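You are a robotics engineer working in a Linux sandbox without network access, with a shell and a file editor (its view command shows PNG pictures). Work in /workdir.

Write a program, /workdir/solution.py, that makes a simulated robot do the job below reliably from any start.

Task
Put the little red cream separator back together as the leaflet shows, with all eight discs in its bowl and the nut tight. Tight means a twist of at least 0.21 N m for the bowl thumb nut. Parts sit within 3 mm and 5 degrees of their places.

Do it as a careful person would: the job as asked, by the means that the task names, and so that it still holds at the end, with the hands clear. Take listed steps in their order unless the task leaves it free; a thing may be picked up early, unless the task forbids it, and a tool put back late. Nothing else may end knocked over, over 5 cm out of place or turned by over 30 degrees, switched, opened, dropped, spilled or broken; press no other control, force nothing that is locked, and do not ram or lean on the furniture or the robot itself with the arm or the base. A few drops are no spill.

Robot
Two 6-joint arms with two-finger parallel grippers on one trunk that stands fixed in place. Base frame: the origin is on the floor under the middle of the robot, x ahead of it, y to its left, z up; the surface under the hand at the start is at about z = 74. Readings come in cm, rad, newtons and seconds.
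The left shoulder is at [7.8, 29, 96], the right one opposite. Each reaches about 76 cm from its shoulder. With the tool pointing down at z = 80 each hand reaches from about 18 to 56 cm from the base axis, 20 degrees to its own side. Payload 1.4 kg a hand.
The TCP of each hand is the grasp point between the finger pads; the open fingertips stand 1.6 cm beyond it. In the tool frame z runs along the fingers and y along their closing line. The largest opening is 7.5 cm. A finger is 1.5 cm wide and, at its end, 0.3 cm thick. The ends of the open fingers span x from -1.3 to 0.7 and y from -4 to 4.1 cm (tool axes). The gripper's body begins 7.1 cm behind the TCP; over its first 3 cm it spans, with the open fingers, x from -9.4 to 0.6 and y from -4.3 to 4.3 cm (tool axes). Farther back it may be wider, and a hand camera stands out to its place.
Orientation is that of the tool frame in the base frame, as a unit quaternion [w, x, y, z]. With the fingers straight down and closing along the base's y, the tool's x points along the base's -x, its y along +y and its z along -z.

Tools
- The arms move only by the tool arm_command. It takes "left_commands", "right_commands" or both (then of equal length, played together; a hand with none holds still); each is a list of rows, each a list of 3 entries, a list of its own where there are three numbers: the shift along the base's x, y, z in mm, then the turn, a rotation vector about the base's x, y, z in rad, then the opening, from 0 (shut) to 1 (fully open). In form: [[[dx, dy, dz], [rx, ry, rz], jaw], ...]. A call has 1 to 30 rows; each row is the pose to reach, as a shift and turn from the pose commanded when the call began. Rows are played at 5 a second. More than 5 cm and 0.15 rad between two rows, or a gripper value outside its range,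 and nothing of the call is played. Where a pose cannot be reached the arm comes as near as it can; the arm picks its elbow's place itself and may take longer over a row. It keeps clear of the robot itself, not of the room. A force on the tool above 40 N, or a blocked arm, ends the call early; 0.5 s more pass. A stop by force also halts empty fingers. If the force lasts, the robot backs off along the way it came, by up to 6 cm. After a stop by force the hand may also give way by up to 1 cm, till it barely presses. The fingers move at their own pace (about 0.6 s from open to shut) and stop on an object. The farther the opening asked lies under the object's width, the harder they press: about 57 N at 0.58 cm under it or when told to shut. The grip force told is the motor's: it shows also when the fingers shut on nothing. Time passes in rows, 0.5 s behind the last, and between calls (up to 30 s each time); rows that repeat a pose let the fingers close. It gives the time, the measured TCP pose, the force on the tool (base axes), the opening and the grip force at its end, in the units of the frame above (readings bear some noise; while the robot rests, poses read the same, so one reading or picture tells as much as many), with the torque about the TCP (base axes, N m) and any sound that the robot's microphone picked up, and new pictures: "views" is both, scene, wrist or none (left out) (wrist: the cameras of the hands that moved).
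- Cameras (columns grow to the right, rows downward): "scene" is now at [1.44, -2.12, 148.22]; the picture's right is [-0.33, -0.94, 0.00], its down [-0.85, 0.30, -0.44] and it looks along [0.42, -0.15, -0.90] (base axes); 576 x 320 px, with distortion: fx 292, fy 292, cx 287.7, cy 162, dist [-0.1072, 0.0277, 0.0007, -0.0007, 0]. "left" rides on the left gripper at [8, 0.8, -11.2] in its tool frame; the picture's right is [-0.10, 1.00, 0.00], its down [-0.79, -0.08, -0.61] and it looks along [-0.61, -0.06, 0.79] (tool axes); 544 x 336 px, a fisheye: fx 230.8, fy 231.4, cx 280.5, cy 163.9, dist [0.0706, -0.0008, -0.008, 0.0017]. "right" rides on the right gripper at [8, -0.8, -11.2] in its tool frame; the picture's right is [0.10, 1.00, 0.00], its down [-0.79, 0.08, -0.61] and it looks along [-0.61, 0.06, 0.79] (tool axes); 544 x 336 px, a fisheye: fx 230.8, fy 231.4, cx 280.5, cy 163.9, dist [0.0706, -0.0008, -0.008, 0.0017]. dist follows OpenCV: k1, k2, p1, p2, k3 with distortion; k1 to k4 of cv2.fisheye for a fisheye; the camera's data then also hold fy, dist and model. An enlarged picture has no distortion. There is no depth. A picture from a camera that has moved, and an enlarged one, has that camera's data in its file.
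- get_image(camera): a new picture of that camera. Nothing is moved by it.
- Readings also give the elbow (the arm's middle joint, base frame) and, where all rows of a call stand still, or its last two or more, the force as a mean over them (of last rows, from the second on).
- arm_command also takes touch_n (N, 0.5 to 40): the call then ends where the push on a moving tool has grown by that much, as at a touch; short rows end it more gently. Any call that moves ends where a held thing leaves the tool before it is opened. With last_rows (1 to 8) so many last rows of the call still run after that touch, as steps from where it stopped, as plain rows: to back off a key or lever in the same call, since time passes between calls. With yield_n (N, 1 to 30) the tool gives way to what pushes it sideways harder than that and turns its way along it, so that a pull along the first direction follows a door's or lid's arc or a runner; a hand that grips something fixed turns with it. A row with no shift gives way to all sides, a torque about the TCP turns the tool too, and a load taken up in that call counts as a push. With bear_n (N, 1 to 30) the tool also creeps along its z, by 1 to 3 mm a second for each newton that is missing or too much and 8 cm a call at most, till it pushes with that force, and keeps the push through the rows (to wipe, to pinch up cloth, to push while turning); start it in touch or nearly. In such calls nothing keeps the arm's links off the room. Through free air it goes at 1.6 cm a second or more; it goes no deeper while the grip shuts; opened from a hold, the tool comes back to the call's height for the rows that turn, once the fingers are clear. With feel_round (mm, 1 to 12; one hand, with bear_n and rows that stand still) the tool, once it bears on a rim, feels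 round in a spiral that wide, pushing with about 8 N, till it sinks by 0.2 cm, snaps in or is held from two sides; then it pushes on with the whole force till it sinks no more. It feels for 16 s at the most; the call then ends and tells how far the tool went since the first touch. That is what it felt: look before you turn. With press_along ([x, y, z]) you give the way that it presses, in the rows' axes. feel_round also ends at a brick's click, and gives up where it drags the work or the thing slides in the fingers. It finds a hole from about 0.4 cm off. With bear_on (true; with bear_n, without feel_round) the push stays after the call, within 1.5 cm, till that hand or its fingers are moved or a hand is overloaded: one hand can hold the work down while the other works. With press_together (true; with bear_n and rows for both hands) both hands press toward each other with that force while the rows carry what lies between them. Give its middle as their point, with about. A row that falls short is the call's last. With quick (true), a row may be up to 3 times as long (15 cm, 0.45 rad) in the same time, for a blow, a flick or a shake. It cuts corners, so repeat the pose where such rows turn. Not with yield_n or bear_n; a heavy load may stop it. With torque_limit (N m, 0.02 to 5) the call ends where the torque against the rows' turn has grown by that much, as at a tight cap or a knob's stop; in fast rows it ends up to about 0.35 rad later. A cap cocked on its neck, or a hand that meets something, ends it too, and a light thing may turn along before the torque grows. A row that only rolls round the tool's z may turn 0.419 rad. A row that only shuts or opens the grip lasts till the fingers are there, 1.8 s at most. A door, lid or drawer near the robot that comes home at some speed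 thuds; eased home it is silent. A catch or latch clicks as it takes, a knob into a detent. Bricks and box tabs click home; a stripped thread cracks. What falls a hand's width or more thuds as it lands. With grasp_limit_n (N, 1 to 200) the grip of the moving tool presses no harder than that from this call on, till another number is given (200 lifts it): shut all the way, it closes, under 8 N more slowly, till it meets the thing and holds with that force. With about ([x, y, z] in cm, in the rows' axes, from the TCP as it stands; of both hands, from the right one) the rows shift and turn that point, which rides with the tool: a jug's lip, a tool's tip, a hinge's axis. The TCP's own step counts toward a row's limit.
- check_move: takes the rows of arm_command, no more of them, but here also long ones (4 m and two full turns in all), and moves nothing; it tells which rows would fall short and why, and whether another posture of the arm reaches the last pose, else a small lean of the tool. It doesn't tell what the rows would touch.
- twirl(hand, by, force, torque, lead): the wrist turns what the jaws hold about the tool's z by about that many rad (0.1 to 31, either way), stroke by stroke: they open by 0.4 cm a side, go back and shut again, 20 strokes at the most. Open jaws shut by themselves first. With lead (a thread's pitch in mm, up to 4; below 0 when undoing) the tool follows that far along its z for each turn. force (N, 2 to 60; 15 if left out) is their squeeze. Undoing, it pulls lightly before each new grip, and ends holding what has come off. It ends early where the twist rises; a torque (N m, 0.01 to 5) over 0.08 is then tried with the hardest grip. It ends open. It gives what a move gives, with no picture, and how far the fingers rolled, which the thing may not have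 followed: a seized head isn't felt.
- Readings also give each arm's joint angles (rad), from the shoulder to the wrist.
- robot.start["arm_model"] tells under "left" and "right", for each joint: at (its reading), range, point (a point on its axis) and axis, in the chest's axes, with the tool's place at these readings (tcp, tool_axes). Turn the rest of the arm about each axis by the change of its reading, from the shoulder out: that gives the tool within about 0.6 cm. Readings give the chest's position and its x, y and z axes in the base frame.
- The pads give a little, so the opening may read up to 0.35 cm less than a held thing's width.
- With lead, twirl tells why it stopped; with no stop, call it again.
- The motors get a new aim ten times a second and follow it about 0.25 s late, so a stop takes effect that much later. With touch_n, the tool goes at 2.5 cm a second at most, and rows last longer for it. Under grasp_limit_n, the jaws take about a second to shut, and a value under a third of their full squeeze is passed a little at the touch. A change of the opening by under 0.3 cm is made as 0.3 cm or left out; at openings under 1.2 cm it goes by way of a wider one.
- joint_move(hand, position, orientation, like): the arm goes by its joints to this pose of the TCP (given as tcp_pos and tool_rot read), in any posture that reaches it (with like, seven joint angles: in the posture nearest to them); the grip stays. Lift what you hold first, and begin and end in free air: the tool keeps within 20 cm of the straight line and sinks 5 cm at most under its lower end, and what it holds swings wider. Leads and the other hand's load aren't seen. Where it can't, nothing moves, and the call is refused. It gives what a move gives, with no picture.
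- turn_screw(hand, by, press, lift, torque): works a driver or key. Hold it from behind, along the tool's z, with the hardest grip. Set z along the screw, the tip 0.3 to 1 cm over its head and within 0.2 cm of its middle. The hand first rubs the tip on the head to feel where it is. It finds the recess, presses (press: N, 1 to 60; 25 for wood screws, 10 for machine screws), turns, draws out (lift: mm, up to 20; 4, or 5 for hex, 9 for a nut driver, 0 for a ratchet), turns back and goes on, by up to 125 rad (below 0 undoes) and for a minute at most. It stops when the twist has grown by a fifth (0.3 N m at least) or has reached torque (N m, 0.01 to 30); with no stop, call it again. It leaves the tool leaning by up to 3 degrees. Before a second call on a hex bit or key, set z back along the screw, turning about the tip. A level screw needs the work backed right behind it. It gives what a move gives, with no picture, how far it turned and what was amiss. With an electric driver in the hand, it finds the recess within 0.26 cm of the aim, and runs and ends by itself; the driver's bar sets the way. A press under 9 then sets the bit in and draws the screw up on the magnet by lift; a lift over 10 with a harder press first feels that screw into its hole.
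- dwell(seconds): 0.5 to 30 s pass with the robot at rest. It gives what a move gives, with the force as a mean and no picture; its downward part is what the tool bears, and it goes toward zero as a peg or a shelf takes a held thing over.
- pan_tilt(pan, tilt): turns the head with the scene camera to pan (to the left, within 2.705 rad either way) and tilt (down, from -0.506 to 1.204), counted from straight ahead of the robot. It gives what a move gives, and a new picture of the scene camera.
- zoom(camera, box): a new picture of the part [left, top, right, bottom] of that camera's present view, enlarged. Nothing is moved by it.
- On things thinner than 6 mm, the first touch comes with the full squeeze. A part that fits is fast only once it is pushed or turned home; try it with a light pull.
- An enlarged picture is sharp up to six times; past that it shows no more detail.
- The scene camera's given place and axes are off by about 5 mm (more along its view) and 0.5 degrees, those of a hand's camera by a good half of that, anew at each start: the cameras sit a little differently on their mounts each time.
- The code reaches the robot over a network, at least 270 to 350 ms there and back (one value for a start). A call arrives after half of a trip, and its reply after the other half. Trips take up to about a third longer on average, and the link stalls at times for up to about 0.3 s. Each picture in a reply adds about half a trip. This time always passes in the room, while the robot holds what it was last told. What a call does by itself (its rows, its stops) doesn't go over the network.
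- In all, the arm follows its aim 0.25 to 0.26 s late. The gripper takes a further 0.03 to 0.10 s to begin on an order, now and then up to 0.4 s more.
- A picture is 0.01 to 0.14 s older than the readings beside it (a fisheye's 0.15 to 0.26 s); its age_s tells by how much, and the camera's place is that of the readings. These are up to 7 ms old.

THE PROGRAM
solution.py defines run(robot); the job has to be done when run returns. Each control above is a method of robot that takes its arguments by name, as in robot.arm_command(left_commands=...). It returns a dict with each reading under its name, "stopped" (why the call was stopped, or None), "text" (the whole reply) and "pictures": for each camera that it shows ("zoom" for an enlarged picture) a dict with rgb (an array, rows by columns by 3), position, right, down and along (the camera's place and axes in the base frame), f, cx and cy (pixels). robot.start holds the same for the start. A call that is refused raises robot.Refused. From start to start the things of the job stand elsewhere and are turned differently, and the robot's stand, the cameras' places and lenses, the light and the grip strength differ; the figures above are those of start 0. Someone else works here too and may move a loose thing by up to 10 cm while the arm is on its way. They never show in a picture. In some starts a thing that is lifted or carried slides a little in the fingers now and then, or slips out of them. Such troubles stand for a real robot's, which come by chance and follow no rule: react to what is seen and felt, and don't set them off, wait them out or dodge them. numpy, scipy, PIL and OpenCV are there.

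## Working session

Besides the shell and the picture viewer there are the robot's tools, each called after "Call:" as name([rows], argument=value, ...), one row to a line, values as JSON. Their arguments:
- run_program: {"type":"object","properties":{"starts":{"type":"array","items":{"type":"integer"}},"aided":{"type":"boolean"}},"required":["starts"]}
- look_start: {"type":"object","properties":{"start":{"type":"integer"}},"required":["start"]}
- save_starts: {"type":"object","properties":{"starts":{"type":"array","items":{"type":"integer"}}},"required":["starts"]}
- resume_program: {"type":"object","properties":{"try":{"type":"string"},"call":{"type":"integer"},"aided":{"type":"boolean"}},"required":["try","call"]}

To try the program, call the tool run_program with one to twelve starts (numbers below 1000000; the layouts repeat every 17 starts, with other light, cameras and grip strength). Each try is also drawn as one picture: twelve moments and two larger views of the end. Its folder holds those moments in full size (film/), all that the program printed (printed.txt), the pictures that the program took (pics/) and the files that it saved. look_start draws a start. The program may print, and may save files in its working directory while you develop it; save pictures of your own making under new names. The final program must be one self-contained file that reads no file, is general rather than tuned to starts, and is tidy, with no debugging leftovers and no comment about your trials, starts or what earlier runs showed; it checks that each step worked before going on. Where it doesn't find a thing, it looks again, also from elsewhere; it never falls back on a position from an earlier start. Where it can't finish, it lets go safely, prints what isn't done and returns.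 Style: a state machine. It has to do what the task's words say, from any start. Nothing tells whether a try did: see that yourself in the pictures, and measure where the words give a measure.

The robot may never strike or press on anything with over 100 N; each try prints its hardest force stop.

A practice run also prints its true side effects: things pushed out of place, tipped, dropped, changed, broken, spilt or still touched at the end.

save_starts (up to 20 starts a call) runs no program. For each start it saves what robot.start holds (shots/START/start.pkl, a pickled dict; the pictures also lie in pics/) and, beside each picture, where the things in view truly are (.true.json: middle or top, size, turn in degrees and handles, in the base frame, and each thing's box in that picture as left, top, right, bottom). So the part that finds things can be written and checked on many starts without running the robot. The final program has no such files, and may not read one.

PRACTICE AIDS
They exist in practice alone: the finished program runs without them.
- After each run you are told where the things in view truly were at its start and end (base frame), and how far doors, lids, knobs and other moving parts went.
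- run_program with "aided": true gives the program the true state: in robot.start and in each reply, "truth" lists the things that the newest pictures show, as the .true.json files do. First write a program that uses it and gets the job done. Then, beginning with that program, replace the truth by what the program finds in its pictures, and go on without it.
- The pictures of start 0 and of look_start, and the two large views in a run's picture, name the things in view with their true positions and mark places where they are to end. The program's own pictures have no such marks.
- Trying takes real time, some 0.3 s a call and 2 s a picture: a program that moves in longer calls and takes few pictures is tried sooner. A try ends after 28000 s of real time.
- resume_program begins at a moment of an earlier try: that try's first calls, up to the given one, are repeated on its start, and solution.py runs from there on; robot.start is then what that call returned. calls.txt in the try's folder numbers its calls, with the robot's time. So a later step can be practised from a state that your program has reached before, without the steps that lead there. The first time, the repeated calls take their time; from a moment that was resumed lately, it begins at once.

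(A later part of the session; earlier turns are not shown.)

```bash
cd /workdir && wc -l dev/src/*.py dev/dbg.py && cat dev/build.sh
```

```text
  298 dev/src/a_geometry.py
  277 dev/src/b_vision.py
  178 dev/src/c_parts.py
  326 dev/src/d_arm.py
  178 dev/src/e_world.py
  110 dev/src/f_plan.py
  272 dev/src/g_job.py
   72 dev/dbg.py
 1711 total
#!/bin/bash
# usage: dev/build.sh [extra files appended]
cd /workdir; cat dev/src/*.py > dev/core.py; cat dev/core.py "$@" > solution.py; python3 -m py_compile solution.py
```

```bash
cd /workdir && cat dev/src/a_geometry.py dev/src/b_vision.py
```

```text
"""Puts the little cream separator together as its leaflet shows.

All parts are solids of revolution.  Their outlines are fitted to the edges in the pictures: the
scene camera maps the table, and the hand cameras calibrate the arms, measure each part before it
is gripped, while it is held and after it is seated.  Lengths are in cm, poses are 4 x 4 matrices
in the base frame.
"""
import itertools
from dataclasses import dataclass

import cv2
import numpy as np
from scipy.spatial import ConvexHull
from scipy.spatial.transform import Rotation

DEG = np.pi / 180
UP = np.array([0.0, 0.0, 1.0])


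# ---------------------------------------------------------------- rigid motions

def pose(position=(0, 0, 0), rotation=np.eye(3)):
    T = np.zeros(np.broadcast_shapes(np.shape(position)[:-1], np.shape(rotation)[:-2]) + (4, 4))
    T[..., :3, :3], T[..., :3, 3], T[..., 3, 3] = rotation, position, 1
    return T


def turn(vector):
    return Rotation.from_rotvec(vector).as_matrix()


def rotation_vector(R):
    return Rotation.from_matrix(R).as_rotvec()


def orthonormal(axes):
    """The rotation whose columns come nearest to the three axes."""
    u, _, v = np.linalg.svd(np.array(axes, float).T)
    return u @ v


def inverse(T):
    return np.linalg.inv(T)


def apply(T, points):
    return np.asarray(points) @ T[:3, :3].T + T[:3, 3]


def apply_all(poses, points):
    """Each of an array of poses applied to all the points."""
    return points @ poses[:, :3, :3].transpose(0, 2, 1) + poses[:, None, :3, 3]


def raised(T, height):
    """The pose moved straight up."""
    return pose(UP * height) @ T


def spin(angle):
    return pose(rotation=turn(np.multiply.outer(angle, UP)))


def motion(twist, pivot):
    """The rigid motion that turns about the pivot by twist[3:] and then shifts by twist[:3]."""
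    R = turn(twist[3:])
    return pose(pivot + twist[:3] - pivot @ R.T, R)


def twist_of(D, pivot):
    return np.r_[apply(D, pivot) - pivot, rotation_vector(D[:3, :3])]


def twist_to(T, goal):
    """Shift and turn that lead from one pose to another."""
    return twist_of(goal @ inverse(T), T[:3, 3])


def unit(v):
    return v / (np.linalg.norm(v, axis=-1, keepdims=True) + 1e-12)


def wrap(angle):
    return (angle + np.pi) % (2 * np.pi) - np.pi


def swing(a, b):
    """The smallest rotation that takes direction a to direction b."""
    axis = np.cross(a, b)
    return turn(unit(axis) * np.arctan2(np.linalg.norm(axis), a @ b))


def angle_between(a, b):
    return np.arctan2(np.linalg.norm(np.cross(a, b)), a @ b)


def yaw_of(T):
    return np.arctan2(T[1, 0] - T[0, 1], T[0, 0] + T[1, 1])


def carried(offset):
    """Turns a twist about one point into the same twist about the point at this offset from it."""
    matrix = np.eye(6)
    matrix[:3, 3:] = np.cross(np.eye(3), offset).T
    return matrix


def spread(shift, angle, axes=None):
    """Covariance of a twist from its standard deviations, given along the axes."""
    sigma = np.r_[np.broadcast_to(shift, 3), np.broadcast_to(angle, 3)]
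    frame = np.kron(np.eye(2), np.eye(3) if axes is None else axes)
    return frame @ np.diag(sigma ** 2) @ frame.T


# ---------------------------------------------------------------- shapes

class Lathe:
    """A solid of revolution about z.  Its profile runs counter-clockwise in the (r, z) plane."""

    def __init__(self, profile, smooth=()):
        self.start = np.array(profile, float)
        self.end = np.roll(self.start, -1, 0)
        self.length = np.linalg.norm(self.end - self.start, axis=1)
        self.along = unit(self.end - self.start)
        self.normal = self.along[:, ::-1] * [1, -1]
        self.radius, self.height = self.start.max(0)
        self.middle = UP * self.height / 2
        corners = unit(self.normal + np.roll(self.normal, 1, 0))
        circles = []
        for i, (corner, outward) in enumerate(zip(self.start, corners)):
            if corner[0] > 0 and i not in smooth:
                count = int(np.clip(corner[0] * 24, 24, 96))
                angles = (np.arange(count) + 0.5) * 2 * np.pi / count
                circles.append((self.revolve(corner, angles), self.revolve((1, 0), angles + np.pi / 2),
                                self.revolve(outward, angles)))
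        self.circles = [np.concatenate(column) for column in zip(*circles)]

    @staticmethod
    def revolve(rz, angle):
        r, z = np.asarray(rz, float).T
        return np.stack(np.broadcast_arrays(r * np.cos(angle), r * np.sin(angle), z), -1)

    def outline(self, eye):
        """Points and tangents of the creases and silhouettes that are seen from the eye."""
        pieces = [self.circles]
        distance, azimuth = np.hypot(eye[0], eye[1]) + 1e-9, np.arctan2(eye[1], eye[0])
        for start, along, normal, length in zip(self.start, self.along, self.normal, self.length):
            if normal[0] < 0.05 or length < 0.25:
                continue
            cosine = (normal[0] * start[0] + normal[1] * (start[1] - eye[2])) / (normal[0] * distance)
            if abs(cosine) < 0.98:
                count = int(length / 0.2)
                rz = start + np.outer((np.arange(count) + 0.5) * length / count, along)
                for side in (-1, 1):
                    angles = np.full(count, azimuth + side * np.arccos(cosine))
                    pieces.append([self.revolve(v, angles) for v in (rz, along, normal)])
        points, tangents, outward = [np.concatenate(column) for column in zip(*pieces)]
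        seen = ~self.hides(points + 0.012 * outward, eye)
        return points[seen], tangents[seen]

    def surface(self, eye):
        """Points spread evenly over the faces that are seen from the eye."""
        area = np.cumsum(self.length * (self.start[:, 0] + self.end[:, 0]))
        k = np.arange(240)
        face = np.searchsorted(area, (k + 0.5) / len(k) * area[-1])
        rz = self.start[face] + (self.end - self.start)[face] * (0.25 + 0.5 * (k * 0.7549 % 1))[:, None]
        points = self.revolve(rz + 0.012 * self.normal[face], k * 2.39996)
        return points[~self.hides(points, eye)]

    def hides(self, points, eye):
        """Tells for each point whether the solid lies between it and the eye."""
        ray = eye - points
        z, dz = points[:, 2:], ray[:, 2:] + 1e-9
        pp, pd, dd = [(a[:, :2] * b[:, :2]).sum(1, keepdims=True)
                      for a, b in ((points, points), (points, ray), (ray, ray))]
        low, high = np.minimum(self.start, self.end), np.maximum(self.start, self.end)
        flat = low[:, 1] == high[:, 1]
        t = (low[flat, 1] - z) / dz
        r2 = pp + 2 * t * pd + t * t * dd
        hit = ((t > 0) & (t < 1) & (r2 >= low[flat, 0] ** 2) & (r2 <= high[flat, 0] ** 2)).any(1)
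        cone = ~flat & (high[:, 0] > 0)
        slope = self.along[cone, 0] / self.along[cone, 1]
        r, dr = self.start[cone, 0] + slope * (z - self.start[cone, 1]), slope * dz
        a, b = dd - dr * dr + 1e-12, pd - r * dr
        square = b * b - a * (pp - r * r)
        root = np.sqrt(np.maximum(square, 0))
        for t in ((root - b) / a, (-root - b) / a):
            level = z + t * dz
            hit |= ((square > 0) & (t > 0) & (t < 1) & (level >= low[cone, 1]) & (level <= high[cone, 1])).any(1)
        return hit

    def distance(self, points):
        """Distance of the points from the cylinder round the solid, negative inside."""
        radial = np.hypot(points[..., 0], points[..., 1]) - self.radius
        axial = np.abs(points[..., 2] - self.height / 2) - self.height / 2
        return np.hypot(np.maximum(radial, 0), np.maximum(axial, 0)) + np.minimum(np.maximum(radial, axial), 0)


class Wire:
    """Straight edges that hide nothing."""

    def __init__(self, corners, step=0.6):
        points, tangents = [], []
        for a, b in zip(np.array(corners[:-1], float), np.array(corners[1:], float)):
            count = max(1, int(np.linalg.norm(b - a) / step))
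            points.append(a + np.outer((np.arange(count) + 0.5) / count, b - a))
            tangents.append(np.tile(unit(b - a), (count, 1)))
        self.points, self.tangents = np.concatenate(points), np.concatenate(tangents)

    def outline(self, eye):
        return self.points, self.tangents

    def hides(self, points, eye):
        return np.zeros(len(points), bool)

    def distance(self, points):
        return np.full(points.shape[:-1], np.inf)


class Block:
    """A convex solid that only hides other things."""

    def __init__(self, corners, margin=0.0):
        self.planes = ConvexHull(corners).equations - [0, 0, 0, margin]

    def hides(self, points, eye):
        height = points @ self.planes[:, :3].T + self.planes[:, 3]
        rate = (eye - points) @ self.planes[:, :3].T + 1e-12
        t = -height / rate
        return np.where(rate < 0, t, 0).max(1).clip(0) < np.where(rate > 0, t, 1).min(1).clip(None, 1)


class Body:
    """Shapes that are fixed to each other, at a pose."""

    def __init__(self, pieces, T):
        self.pieces, self.T = pieces, T

    @property
    def position(self):
        return self.T[:3, 3]

    @property
    def axis(self):
        return self.T[:3, 2]

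    @property
    def top(self):
        return self.points()[:, 2].max()

    def points(self):
        """Points round the body's creases."""
        return np.concatenate([apply(frame, shape.circles[0][::5]) for shape, frame, _ in self.placed()
                               if isinstance(shape, Lathe)])

    @property
    def middle(self):
        shape, offset = self.pieces[0]
        return apply(self.T @ offset, shape.middle)

    def placed(self):
        for shape, offset in self.pieces:
            frame = self.T @ offset
            yield shape, frame, inverse(frame)

    def outline(self, eye):
        points, tangents = [], []
        for k, (shape, frame, back) in enumerate(self.placed()):
            p, t = shape.outline(apply(back, eye))
            p, t = apply(frame, p), t @ frame[:3, :3].T
            seen = ~Body(self.pieces[:k] + self.pieces[k + 1:], self.T).hides(p, eye)
            points.append(p[seen])
            tangents.append(t[seen])
        return np.concatenate(points), np.concatenate(tangents)

    def surface(self, eye):
        shape, frame, back = next(self.placed())
        return apply(frame, shape.surface(apply(back, eye)))

    def hides(self, points, eye):
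        hit = np.zeros(len(points), bool)
        for shape, _, back in self.placed():
            local, origin = apply(back, points), apply(back, eye)
            near = np.ones(len(points), bool)
            if isinstance(shape, Lathe):
                miss = np.linalg.norm(np.cross(shape.middle - origin, unit(local - origin)), axis=1)
                near = miss < np.hypot(shape.radius, shape.height / 2)
            if near.any():
                hit[near] |= shape.hides(local[near], origin)
        return hit

    def distance(self, points):
        return np.min([shape.distance(apply(back, points)) for shape, _, back in self.placed()], 0)


def solid(shape):
    return [(shape, np.eye(4))]


# ---------------------------------------------------------------- pictures

def camera_pose(data):
    return pose(data["position"], orthonormal([data["right"], data["down"], data["along"]]))


class Picture:
    """An image with its camera; T holds the camera's right, down and viewing axes."""

    def __init__(self, data):
        self.T = camera_pose(data)
        self.focal = np.array([data["f"], data.get("fy", data["f"])])
        self.centre = np.array([data["cx"], data["cy"]])
        self.lens, self.k = data.get("model"), data.get("dist")
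        self.rgb = np.asarray(data["rgb"])[..., :3]
        self.size = np.array(self.rgb.shape[1::-1])
        self.tone = cv2.GaussianBlur(16 * np.sqrt(self.rgb.astype(np.float32) + 8), (0, 0), 0.8)
        self.grain = 3 + 3 * float(np.median(np.linalg.norm(self.tone[::4, 1::4] - self.tone[::4, :-1:4], axis=-1)))
        self.maps = {}

    @property
    def eye(self):
        return self.T[:3, 3]

    def project(self, points):
        local = (np.asarray(points) - self.eye) @ self.T[:3, :3]
        k = self.k
        if self.lens == "fisheye":
            r = np.linalg.norm(local[..., :2], axis=-1, keepdims=True) + 1e-9
            t = np.arctan2(r, local[..., 2:])
            plane = local[..., :2] / r * t * (1 + k[0] * t ** 2 + k[1] * t ** 4 + k[2] * t ** 6 + k[3] * t ** 8)
        else:
            plane = local[..., :2] / np.maximum(local[..., 2:], 1e-3)
            if self.lens is not None:
                r2 = np.minimum((plane ** 2).sum(-1, keepdims=True), 3)
                skew = np.array([k[3], k[2]])
                plane = plane * (1 + k[0] * r2 + k[1] * r2 ** 2 + 2 * (plane @ skew)[..., None]) + r2 * skew
        return plane * self.focal + self.centre

    def shows(self, pixels, margin=3):
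        return ((pixels > margin) & (pixels < self.size - 1 - margin)).all(-1)

    def sample(self, pixels, image=None):
        flat = pixels.reshape(-1, 2).astype(np.float32)
        grid = np.resize(flat, (len(flat) // 1024 + 1, 1024, 2))
        values = cv2.remap(self.tone if image is None else image, grid, None, cv2.INTER_LINEAR,
                           borderMode=cv2.BORDER_REPLICATE)
        return values.reshape(-1, 3)[:len(flat)].reshape(*pixels.shape[:-1], 3)

    def coloured(self, pixels, colour):
        """Tells which pixels have the colour."""
        if colour not in self.maps:
            smooth = cv2.blur(self.rgb, (2, 2)).astype(np.float32)
            self.maps[colour] = np.pad(COLOURS[colour](*smooth.transpose(2, 0, 1)), 1)
        at = np.clip(pixels + 1.5, 0, self.size + 1).astype(int)
        return self.maps[colour][at[..., 1], at[..., 0]]

    def trace(self, points, tangents):
        """Pixels of outline points and the outline's normals there."""
        pixels = self.project(points)
        return pixels, unit(self.project(points + 0.01 * tangents) - pixels)[:, ::-1] * [-1, 1]

    def edges(self, pixels, normals, reach):
        """Offset along each normal to the likeliest edge within reach, and its strength (0 to 1)."""
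        offsets = np.arange(-reach - 1, reach + 1.01, 0.5)
        line = pixels[:, None] + offsets[:, None] * normals[:, None]
        aside = 1.5 * normals[:, None, ::-1] * [1, -1]
        left, middle, right = self.sample(np.stack([line - aside, line, line + aside]))
        mean = (left + middle + right) / 3
        across = np.linalg.norm(mean[:, 2:] - mean[:, :-2], axis=-1)
        along = np.linalg.norm(right - left, axis=-1)[:, 2:-2] / 3
        before, here, after = across[:, :-2], across[:, 1:-1], across[:, 2:]
        sharp = np.maximum(here - 1.5 * along, 0) * (here >= before) * (here > after)
        strength = sharp ** 2 / (sharp ** 2 + self.grain ** 2)
        best = np.arange(len(pixels)), (strength * np.exp(-(offsets[2:-2] / reach) ** 2)).argmax(1)
        bend = np.minimum(before[best] - 2 * here[best] + after[best], -1e-6)
        fine = np.clip(0.25 * (before[best] - after[best]) / bend, -0.5, 0.5)
        return offsets[2:-2][best[1]] + fine, strength[best] * self.shows(pixels)

    def evidence(self, pixels, normals, blur):
        """How much more than its surroundings the picture has of edges with these normals."""
        if blur not in self.maps:
            gx, gy = [cv2.Sobel(self.tone, cv2.CV_32F, *order) / 8 for order in ((1, 0), (0, 1))]
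            xx, yy, xy = [(a * b).sum(2) for a, b in ((gx, gx), (gy, gy), (gx, gy))]
            energy = xx + yy + 1e-6
            strength, cos2, sin2 = energy / (energy + self.grain ** 2), (xx - yy) / energy, 2 * xy / energy
            layers = []
            for angle in np.arange(8) * np.pi / 4:
                fit = np.square(np.square(0.5 + 0.5 * (cos2 * float(np.cos(angle)) + sin2 * float(np.sin(angle)))))
                layer = cv2.GaussianBlur(strength * fit, (0, 0), blur)
                layers.append(layer - cv2.blur(layer, (int(10 * blur) | 1,) * 2))
            self.maps[blur] = np.pad(np.stack(layers), ((0, 0), (1, 1), (1, 1)))
        direction = np.round(np.arctan2(normals[..., 1], normals[..., 0]) * 8 / np.pi).astype(int) % 8
        at = np.clip(pixels + 1.5, 0, self.size + 1).astype(int)
        return self.maps[blur][direction, at[..., 1], at[..., 0]]


# ---------------------------------------------------------------- fitting outlines

@dataclass
class Fit:
    twist: np.ndarray     # lays the bodies on what the picture shows
    info: np.ndarray      # information that the picture gives about the twist
    support: float        # share of the visible outline that lies on edges
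    count: int            # visible outline points


def visible_outline(picture, bodies, screens, margin=3):
    points, tangents = [np.zeros((0, 3))], [np.zeros((0, 3))]
    for body in bodies:
        p, t = body.outline(picture.eye)
        seen = picture.shows(picture.project(p), margin) & ((p - picture.eye) @ picture.T[:3, 2] > 1)
        p, t = p[seen], t[seen]
        for other in itertools.chain(bodies, screens):
            if other is not body and len(p):
                seen = ~other.hides(p + 0.03 * unit(picture.eye - p), picture.eye)
                p, t = p[seen], t[seen]
        points.append(p)
        tangents.append(t)
    return np.concatenate(points), np.concatenate(tangents)


def displaced(bodies, move):
    return [Body(body.pieces, move @ body.T) for body in bodies]


def pixel_rates(picture, points, pivot):
    """Derivative of the pixels by a twist about the pivot: points by 2 by 6."""
    here = picture.project(points)
    shift = np.stack([picture.project(points + 1e-3 * axis) - here for axis in np.eye(3)], -1) * 1e3
    return np.concatenate([shift, np.cross((points - pivot)[:, None], shift)], -1)


def snap(picture, outline, pivot, prior, twist, reaches):
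    """Draws an outline, given at twist zero, onto the edges.  prior: information about the twist."""
    points, tangents = outline
    noise = 1.0 + len(points) / 100
    info = np.zeros((6, 6))
    for reach in reaches:
        move = motion(twist, pivot)
        moved = apply(move, points)
        pixels, normals = picture.trace(moved, tangents @ move[:3, :3].T)
        offset, strength = picture.edges(pixels, normals, reach)
        rates = np.einsum("ni,nij->nj", normals, pixel_rates(picture, moved, pivot + twist[:3]))
        step, scale = np.zeros(6), max(0.8, reach / 2.5)
        for _ in range(4):
            weighted = rates.T * (strength / (1 + ((offset - rates @ step) / scale) ** 2) ** 2 / noise)
            info = weighted @ rates
            step = np.linalg.solve(info + prior, weighted @ offset - prior @ twist)
        twist = twist + step
    agreement = strength * np.exp(-0.5 * ((offset - rates @ step) / 0.9) ** 2)
    return twist, info, float(agreement.mean())


def guesses(picture, outline, pivot, covariance, count):
    """Twists within the covariance at which the outline falls on many edges, best first."""
    thin = max(1, len(outline[0]) // 300)
    points, tangents = outline[0][::thin], outline[1][::thin]
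    rates = pixel_rates(picture, points, pivot)
    root = np.linalg.cholesky(covariance)
    values, vectors = np.linalg.eigh(np.einsum("nia,nib->ab", rates @ root, rates @ root) / len(points))
    blur = 2.0 if values[-1] < 20 ** 2 else 3.0
    ranges = [np.arange(-n, n + 1) * 1.4 * blur / sigma for sigma in np.sqrt(values[-4:] + 1e-9)
              for n in [min(int(2.7 * sigma / (1.4 * blur)), 30)]]
    grid = np.stack(np.meshgrid(*ranges), -1).reshape(-1, 4)
    grid = grid[np.argsort((grid ** 2).sum(1))[:30000]]
    grid = grid[(grid ** 2).sum(1) < 3.2 ** 2]
    twists = grid @ (root @ vectors[:, -4:]).T
    pixels, normals = picture.trace(points, tangents)
    scores = np.concatenate([picture.evidence(pixels + np.einsum("nij,kj->kni", rates, chunk), normals, blur).mean(1)
                             for chunk in np.array_split(twists, len(twists) // 2000 + 1)])
    scores = scores * (1 - 0.015 * (grid ** 2).sum(1))
    chosen = []
    while len(chosen) < count and scores.max() > -np.inf:
        best = scores.argmax()
        chosen.append(twists[best])
        scores[(grid - grid[best]) ** 2 @ values[-4:] < (2.5 * blur) ** 2] = -np.inf
    return chosen


def match(picture, bodies, screens, pivot, covariance, tries=3):
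    """Fits the bodies as one rigid group to the picture.  The screens hide them and stay put."""
    prior = np.linalg.inv(covariance)
    outline = visible_outline(picture, bodies, screens)
    if len(outline[0]) < 20:
        return Fit(np.zeros(6), np.zeros((6, 6)), 0.0, 0)
    coarse = [part[::max(1, len(part) // 400)] for part in outline]
    starts = guesses(picture, outline, pivot, covariance, tries) if tries else [np.zeros(6)]
    results = [snap(picture, coarse, pivot, prior, start, (7, 5, 4, 3, 2)) for start in starts]
    twist = max(results, key=lambda r: r[2] - 0.002 * r[0] @ prior @ r[0])[0]
    move = motion(twist, pivot)
    points, tangents = visible_outline(picture, displaced(bodies, move), screens)
    if len(points) < 20:
        return Fit(np.zeros(6), np.zeros((6, 6)), 0.0, 0)
    outline = apply(inverse(move), points), tangents @ move[:3, :3]
    twist, info, support = snap(picture, outline, pivot, prior, twist, (3, 2, 2))
    return Fit(twist, info, support, len(points))



def search(picture, kind, guess, reach, count):
    """Likely poses of a part, best first: the guess, shifted level by up to reach (x, y)."""
    centre = guess[:3, 3]
    distance = np.linalg.norm(centre - picture.eye)
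    tile = distance / 7
    cells = int(np.ceil(picture.focal[0] / 7 / 3.5))
    steps = (np.arange(cells) + 0.5) * tile / cells - tile / 2
    offsets = np.stack(np.meshgrid(steps, steps, 0), -1).reshape(-1, 3)
    places, scores = [np.zeros((0, 3))], [np.zeros(0)]
    for x, y in itertools.product(*[np.arange(-r + tile / 2, r + tile / 2, tile) for r in reach]):
        body = Body(solid(kind.shape), pose((x, y, 0)) @ guess)
        if not picture.shows(picture.project(body.middle), -picture.focal[0] / 14):
            continue
        surface = body.surface(picture.eye)
        surface = surface[::max(1, len(surface) // 24)]
        share = picture.coloured(picture.project(surface + offsets[:, None]), kind.colour).mean(1)
        likely = share > 0.4
        if likely.any():
            points, tangents = body.outline(picture.eye)
            thin = max(1, len(points) // 100)
            pixels, normals = picture.trace(points[::thin], tangents[::thin])
            shifts = picture.project(body.middle + offsets[likely]) - picture.project(body.middle)
            places.append(body.position + offsets[likely])
            scores.append(picture.evidence(pixels + shifts[:, None], normals, 2.0).mean(1) * share[likely])
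    places, scores = np.concatenate(places), np.concatenate(scores)
    best = []
    while len(best) < count and len(scores) and scores.max() > 0.02:
        place = places[scores.argmax()]
        best.append(pose(place, guess[:3, :3]))
        scores[np.linalg.norm(places - place, axis=1) < 0.7 * kind.shape.radius] = 0
    return best


# ---------------------------------------------------------------- what is known, and how well

class Belief:
    """One Kalman filter over the errors of all its members: arms, scene camera and parts.

    A measured quantity is given as rates: for each member, its derivative by that member's error.
    """

    def __init__(self):
        self.slots, self.covariance = {}, np.zeros((0, 0))

    def matrix(self, rates):
        matrix = np.zeros((len(next(iter(rates.values()))), len(self.covariance)))
        for member, block in rates.items():
            matrix[:, self.slots[member]] = block
        return matrix

    def uncertainty(self, rates):
        matrix = self.matrix(rates)
        return matrix @ self.covariance @ matrix.T

    def renew(self, member, noise, rates=None):
        """From now on the member's error is this quantity plus noise."""
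        if member not in self.slots:
            self.slots[member] = slice(len(self.covariance), len(self.covariance) + len(noise))
            self.covariance = np.pad(self.covariance, (0, len(noise)))
        slot = self.slots[member]
        change = np.eye(len(self.covariance))
        change[slot] = self.matrix(rates) if rates else 0
        self.covariance = change @ self.covariance @ change.T
        self.covariance[slot, slot] += noise

    def loosen(self, member, noise):
        self.covariance[self.slots[member], self.slots[member]] += noise

    def update(self, rates, prior, fit):
        """Takes in a fit that was made with this prior: the quantity's uncertainty plus the fit's own noise."""
        gain = self.covariance @ self.matrix(rates).T @ np.linalg.inv(prior)
        self.covariance -= gain @ (prior - np.linalg.inv(np.linalg.inv(prior) + fit.info)) @ gain.T
        self.covariance = (self.covariance + self.covariance.T) / 2
        step = gain @ fit.twist
        for member, slot in self.slots.items():
            member.correct(step[slot])
```

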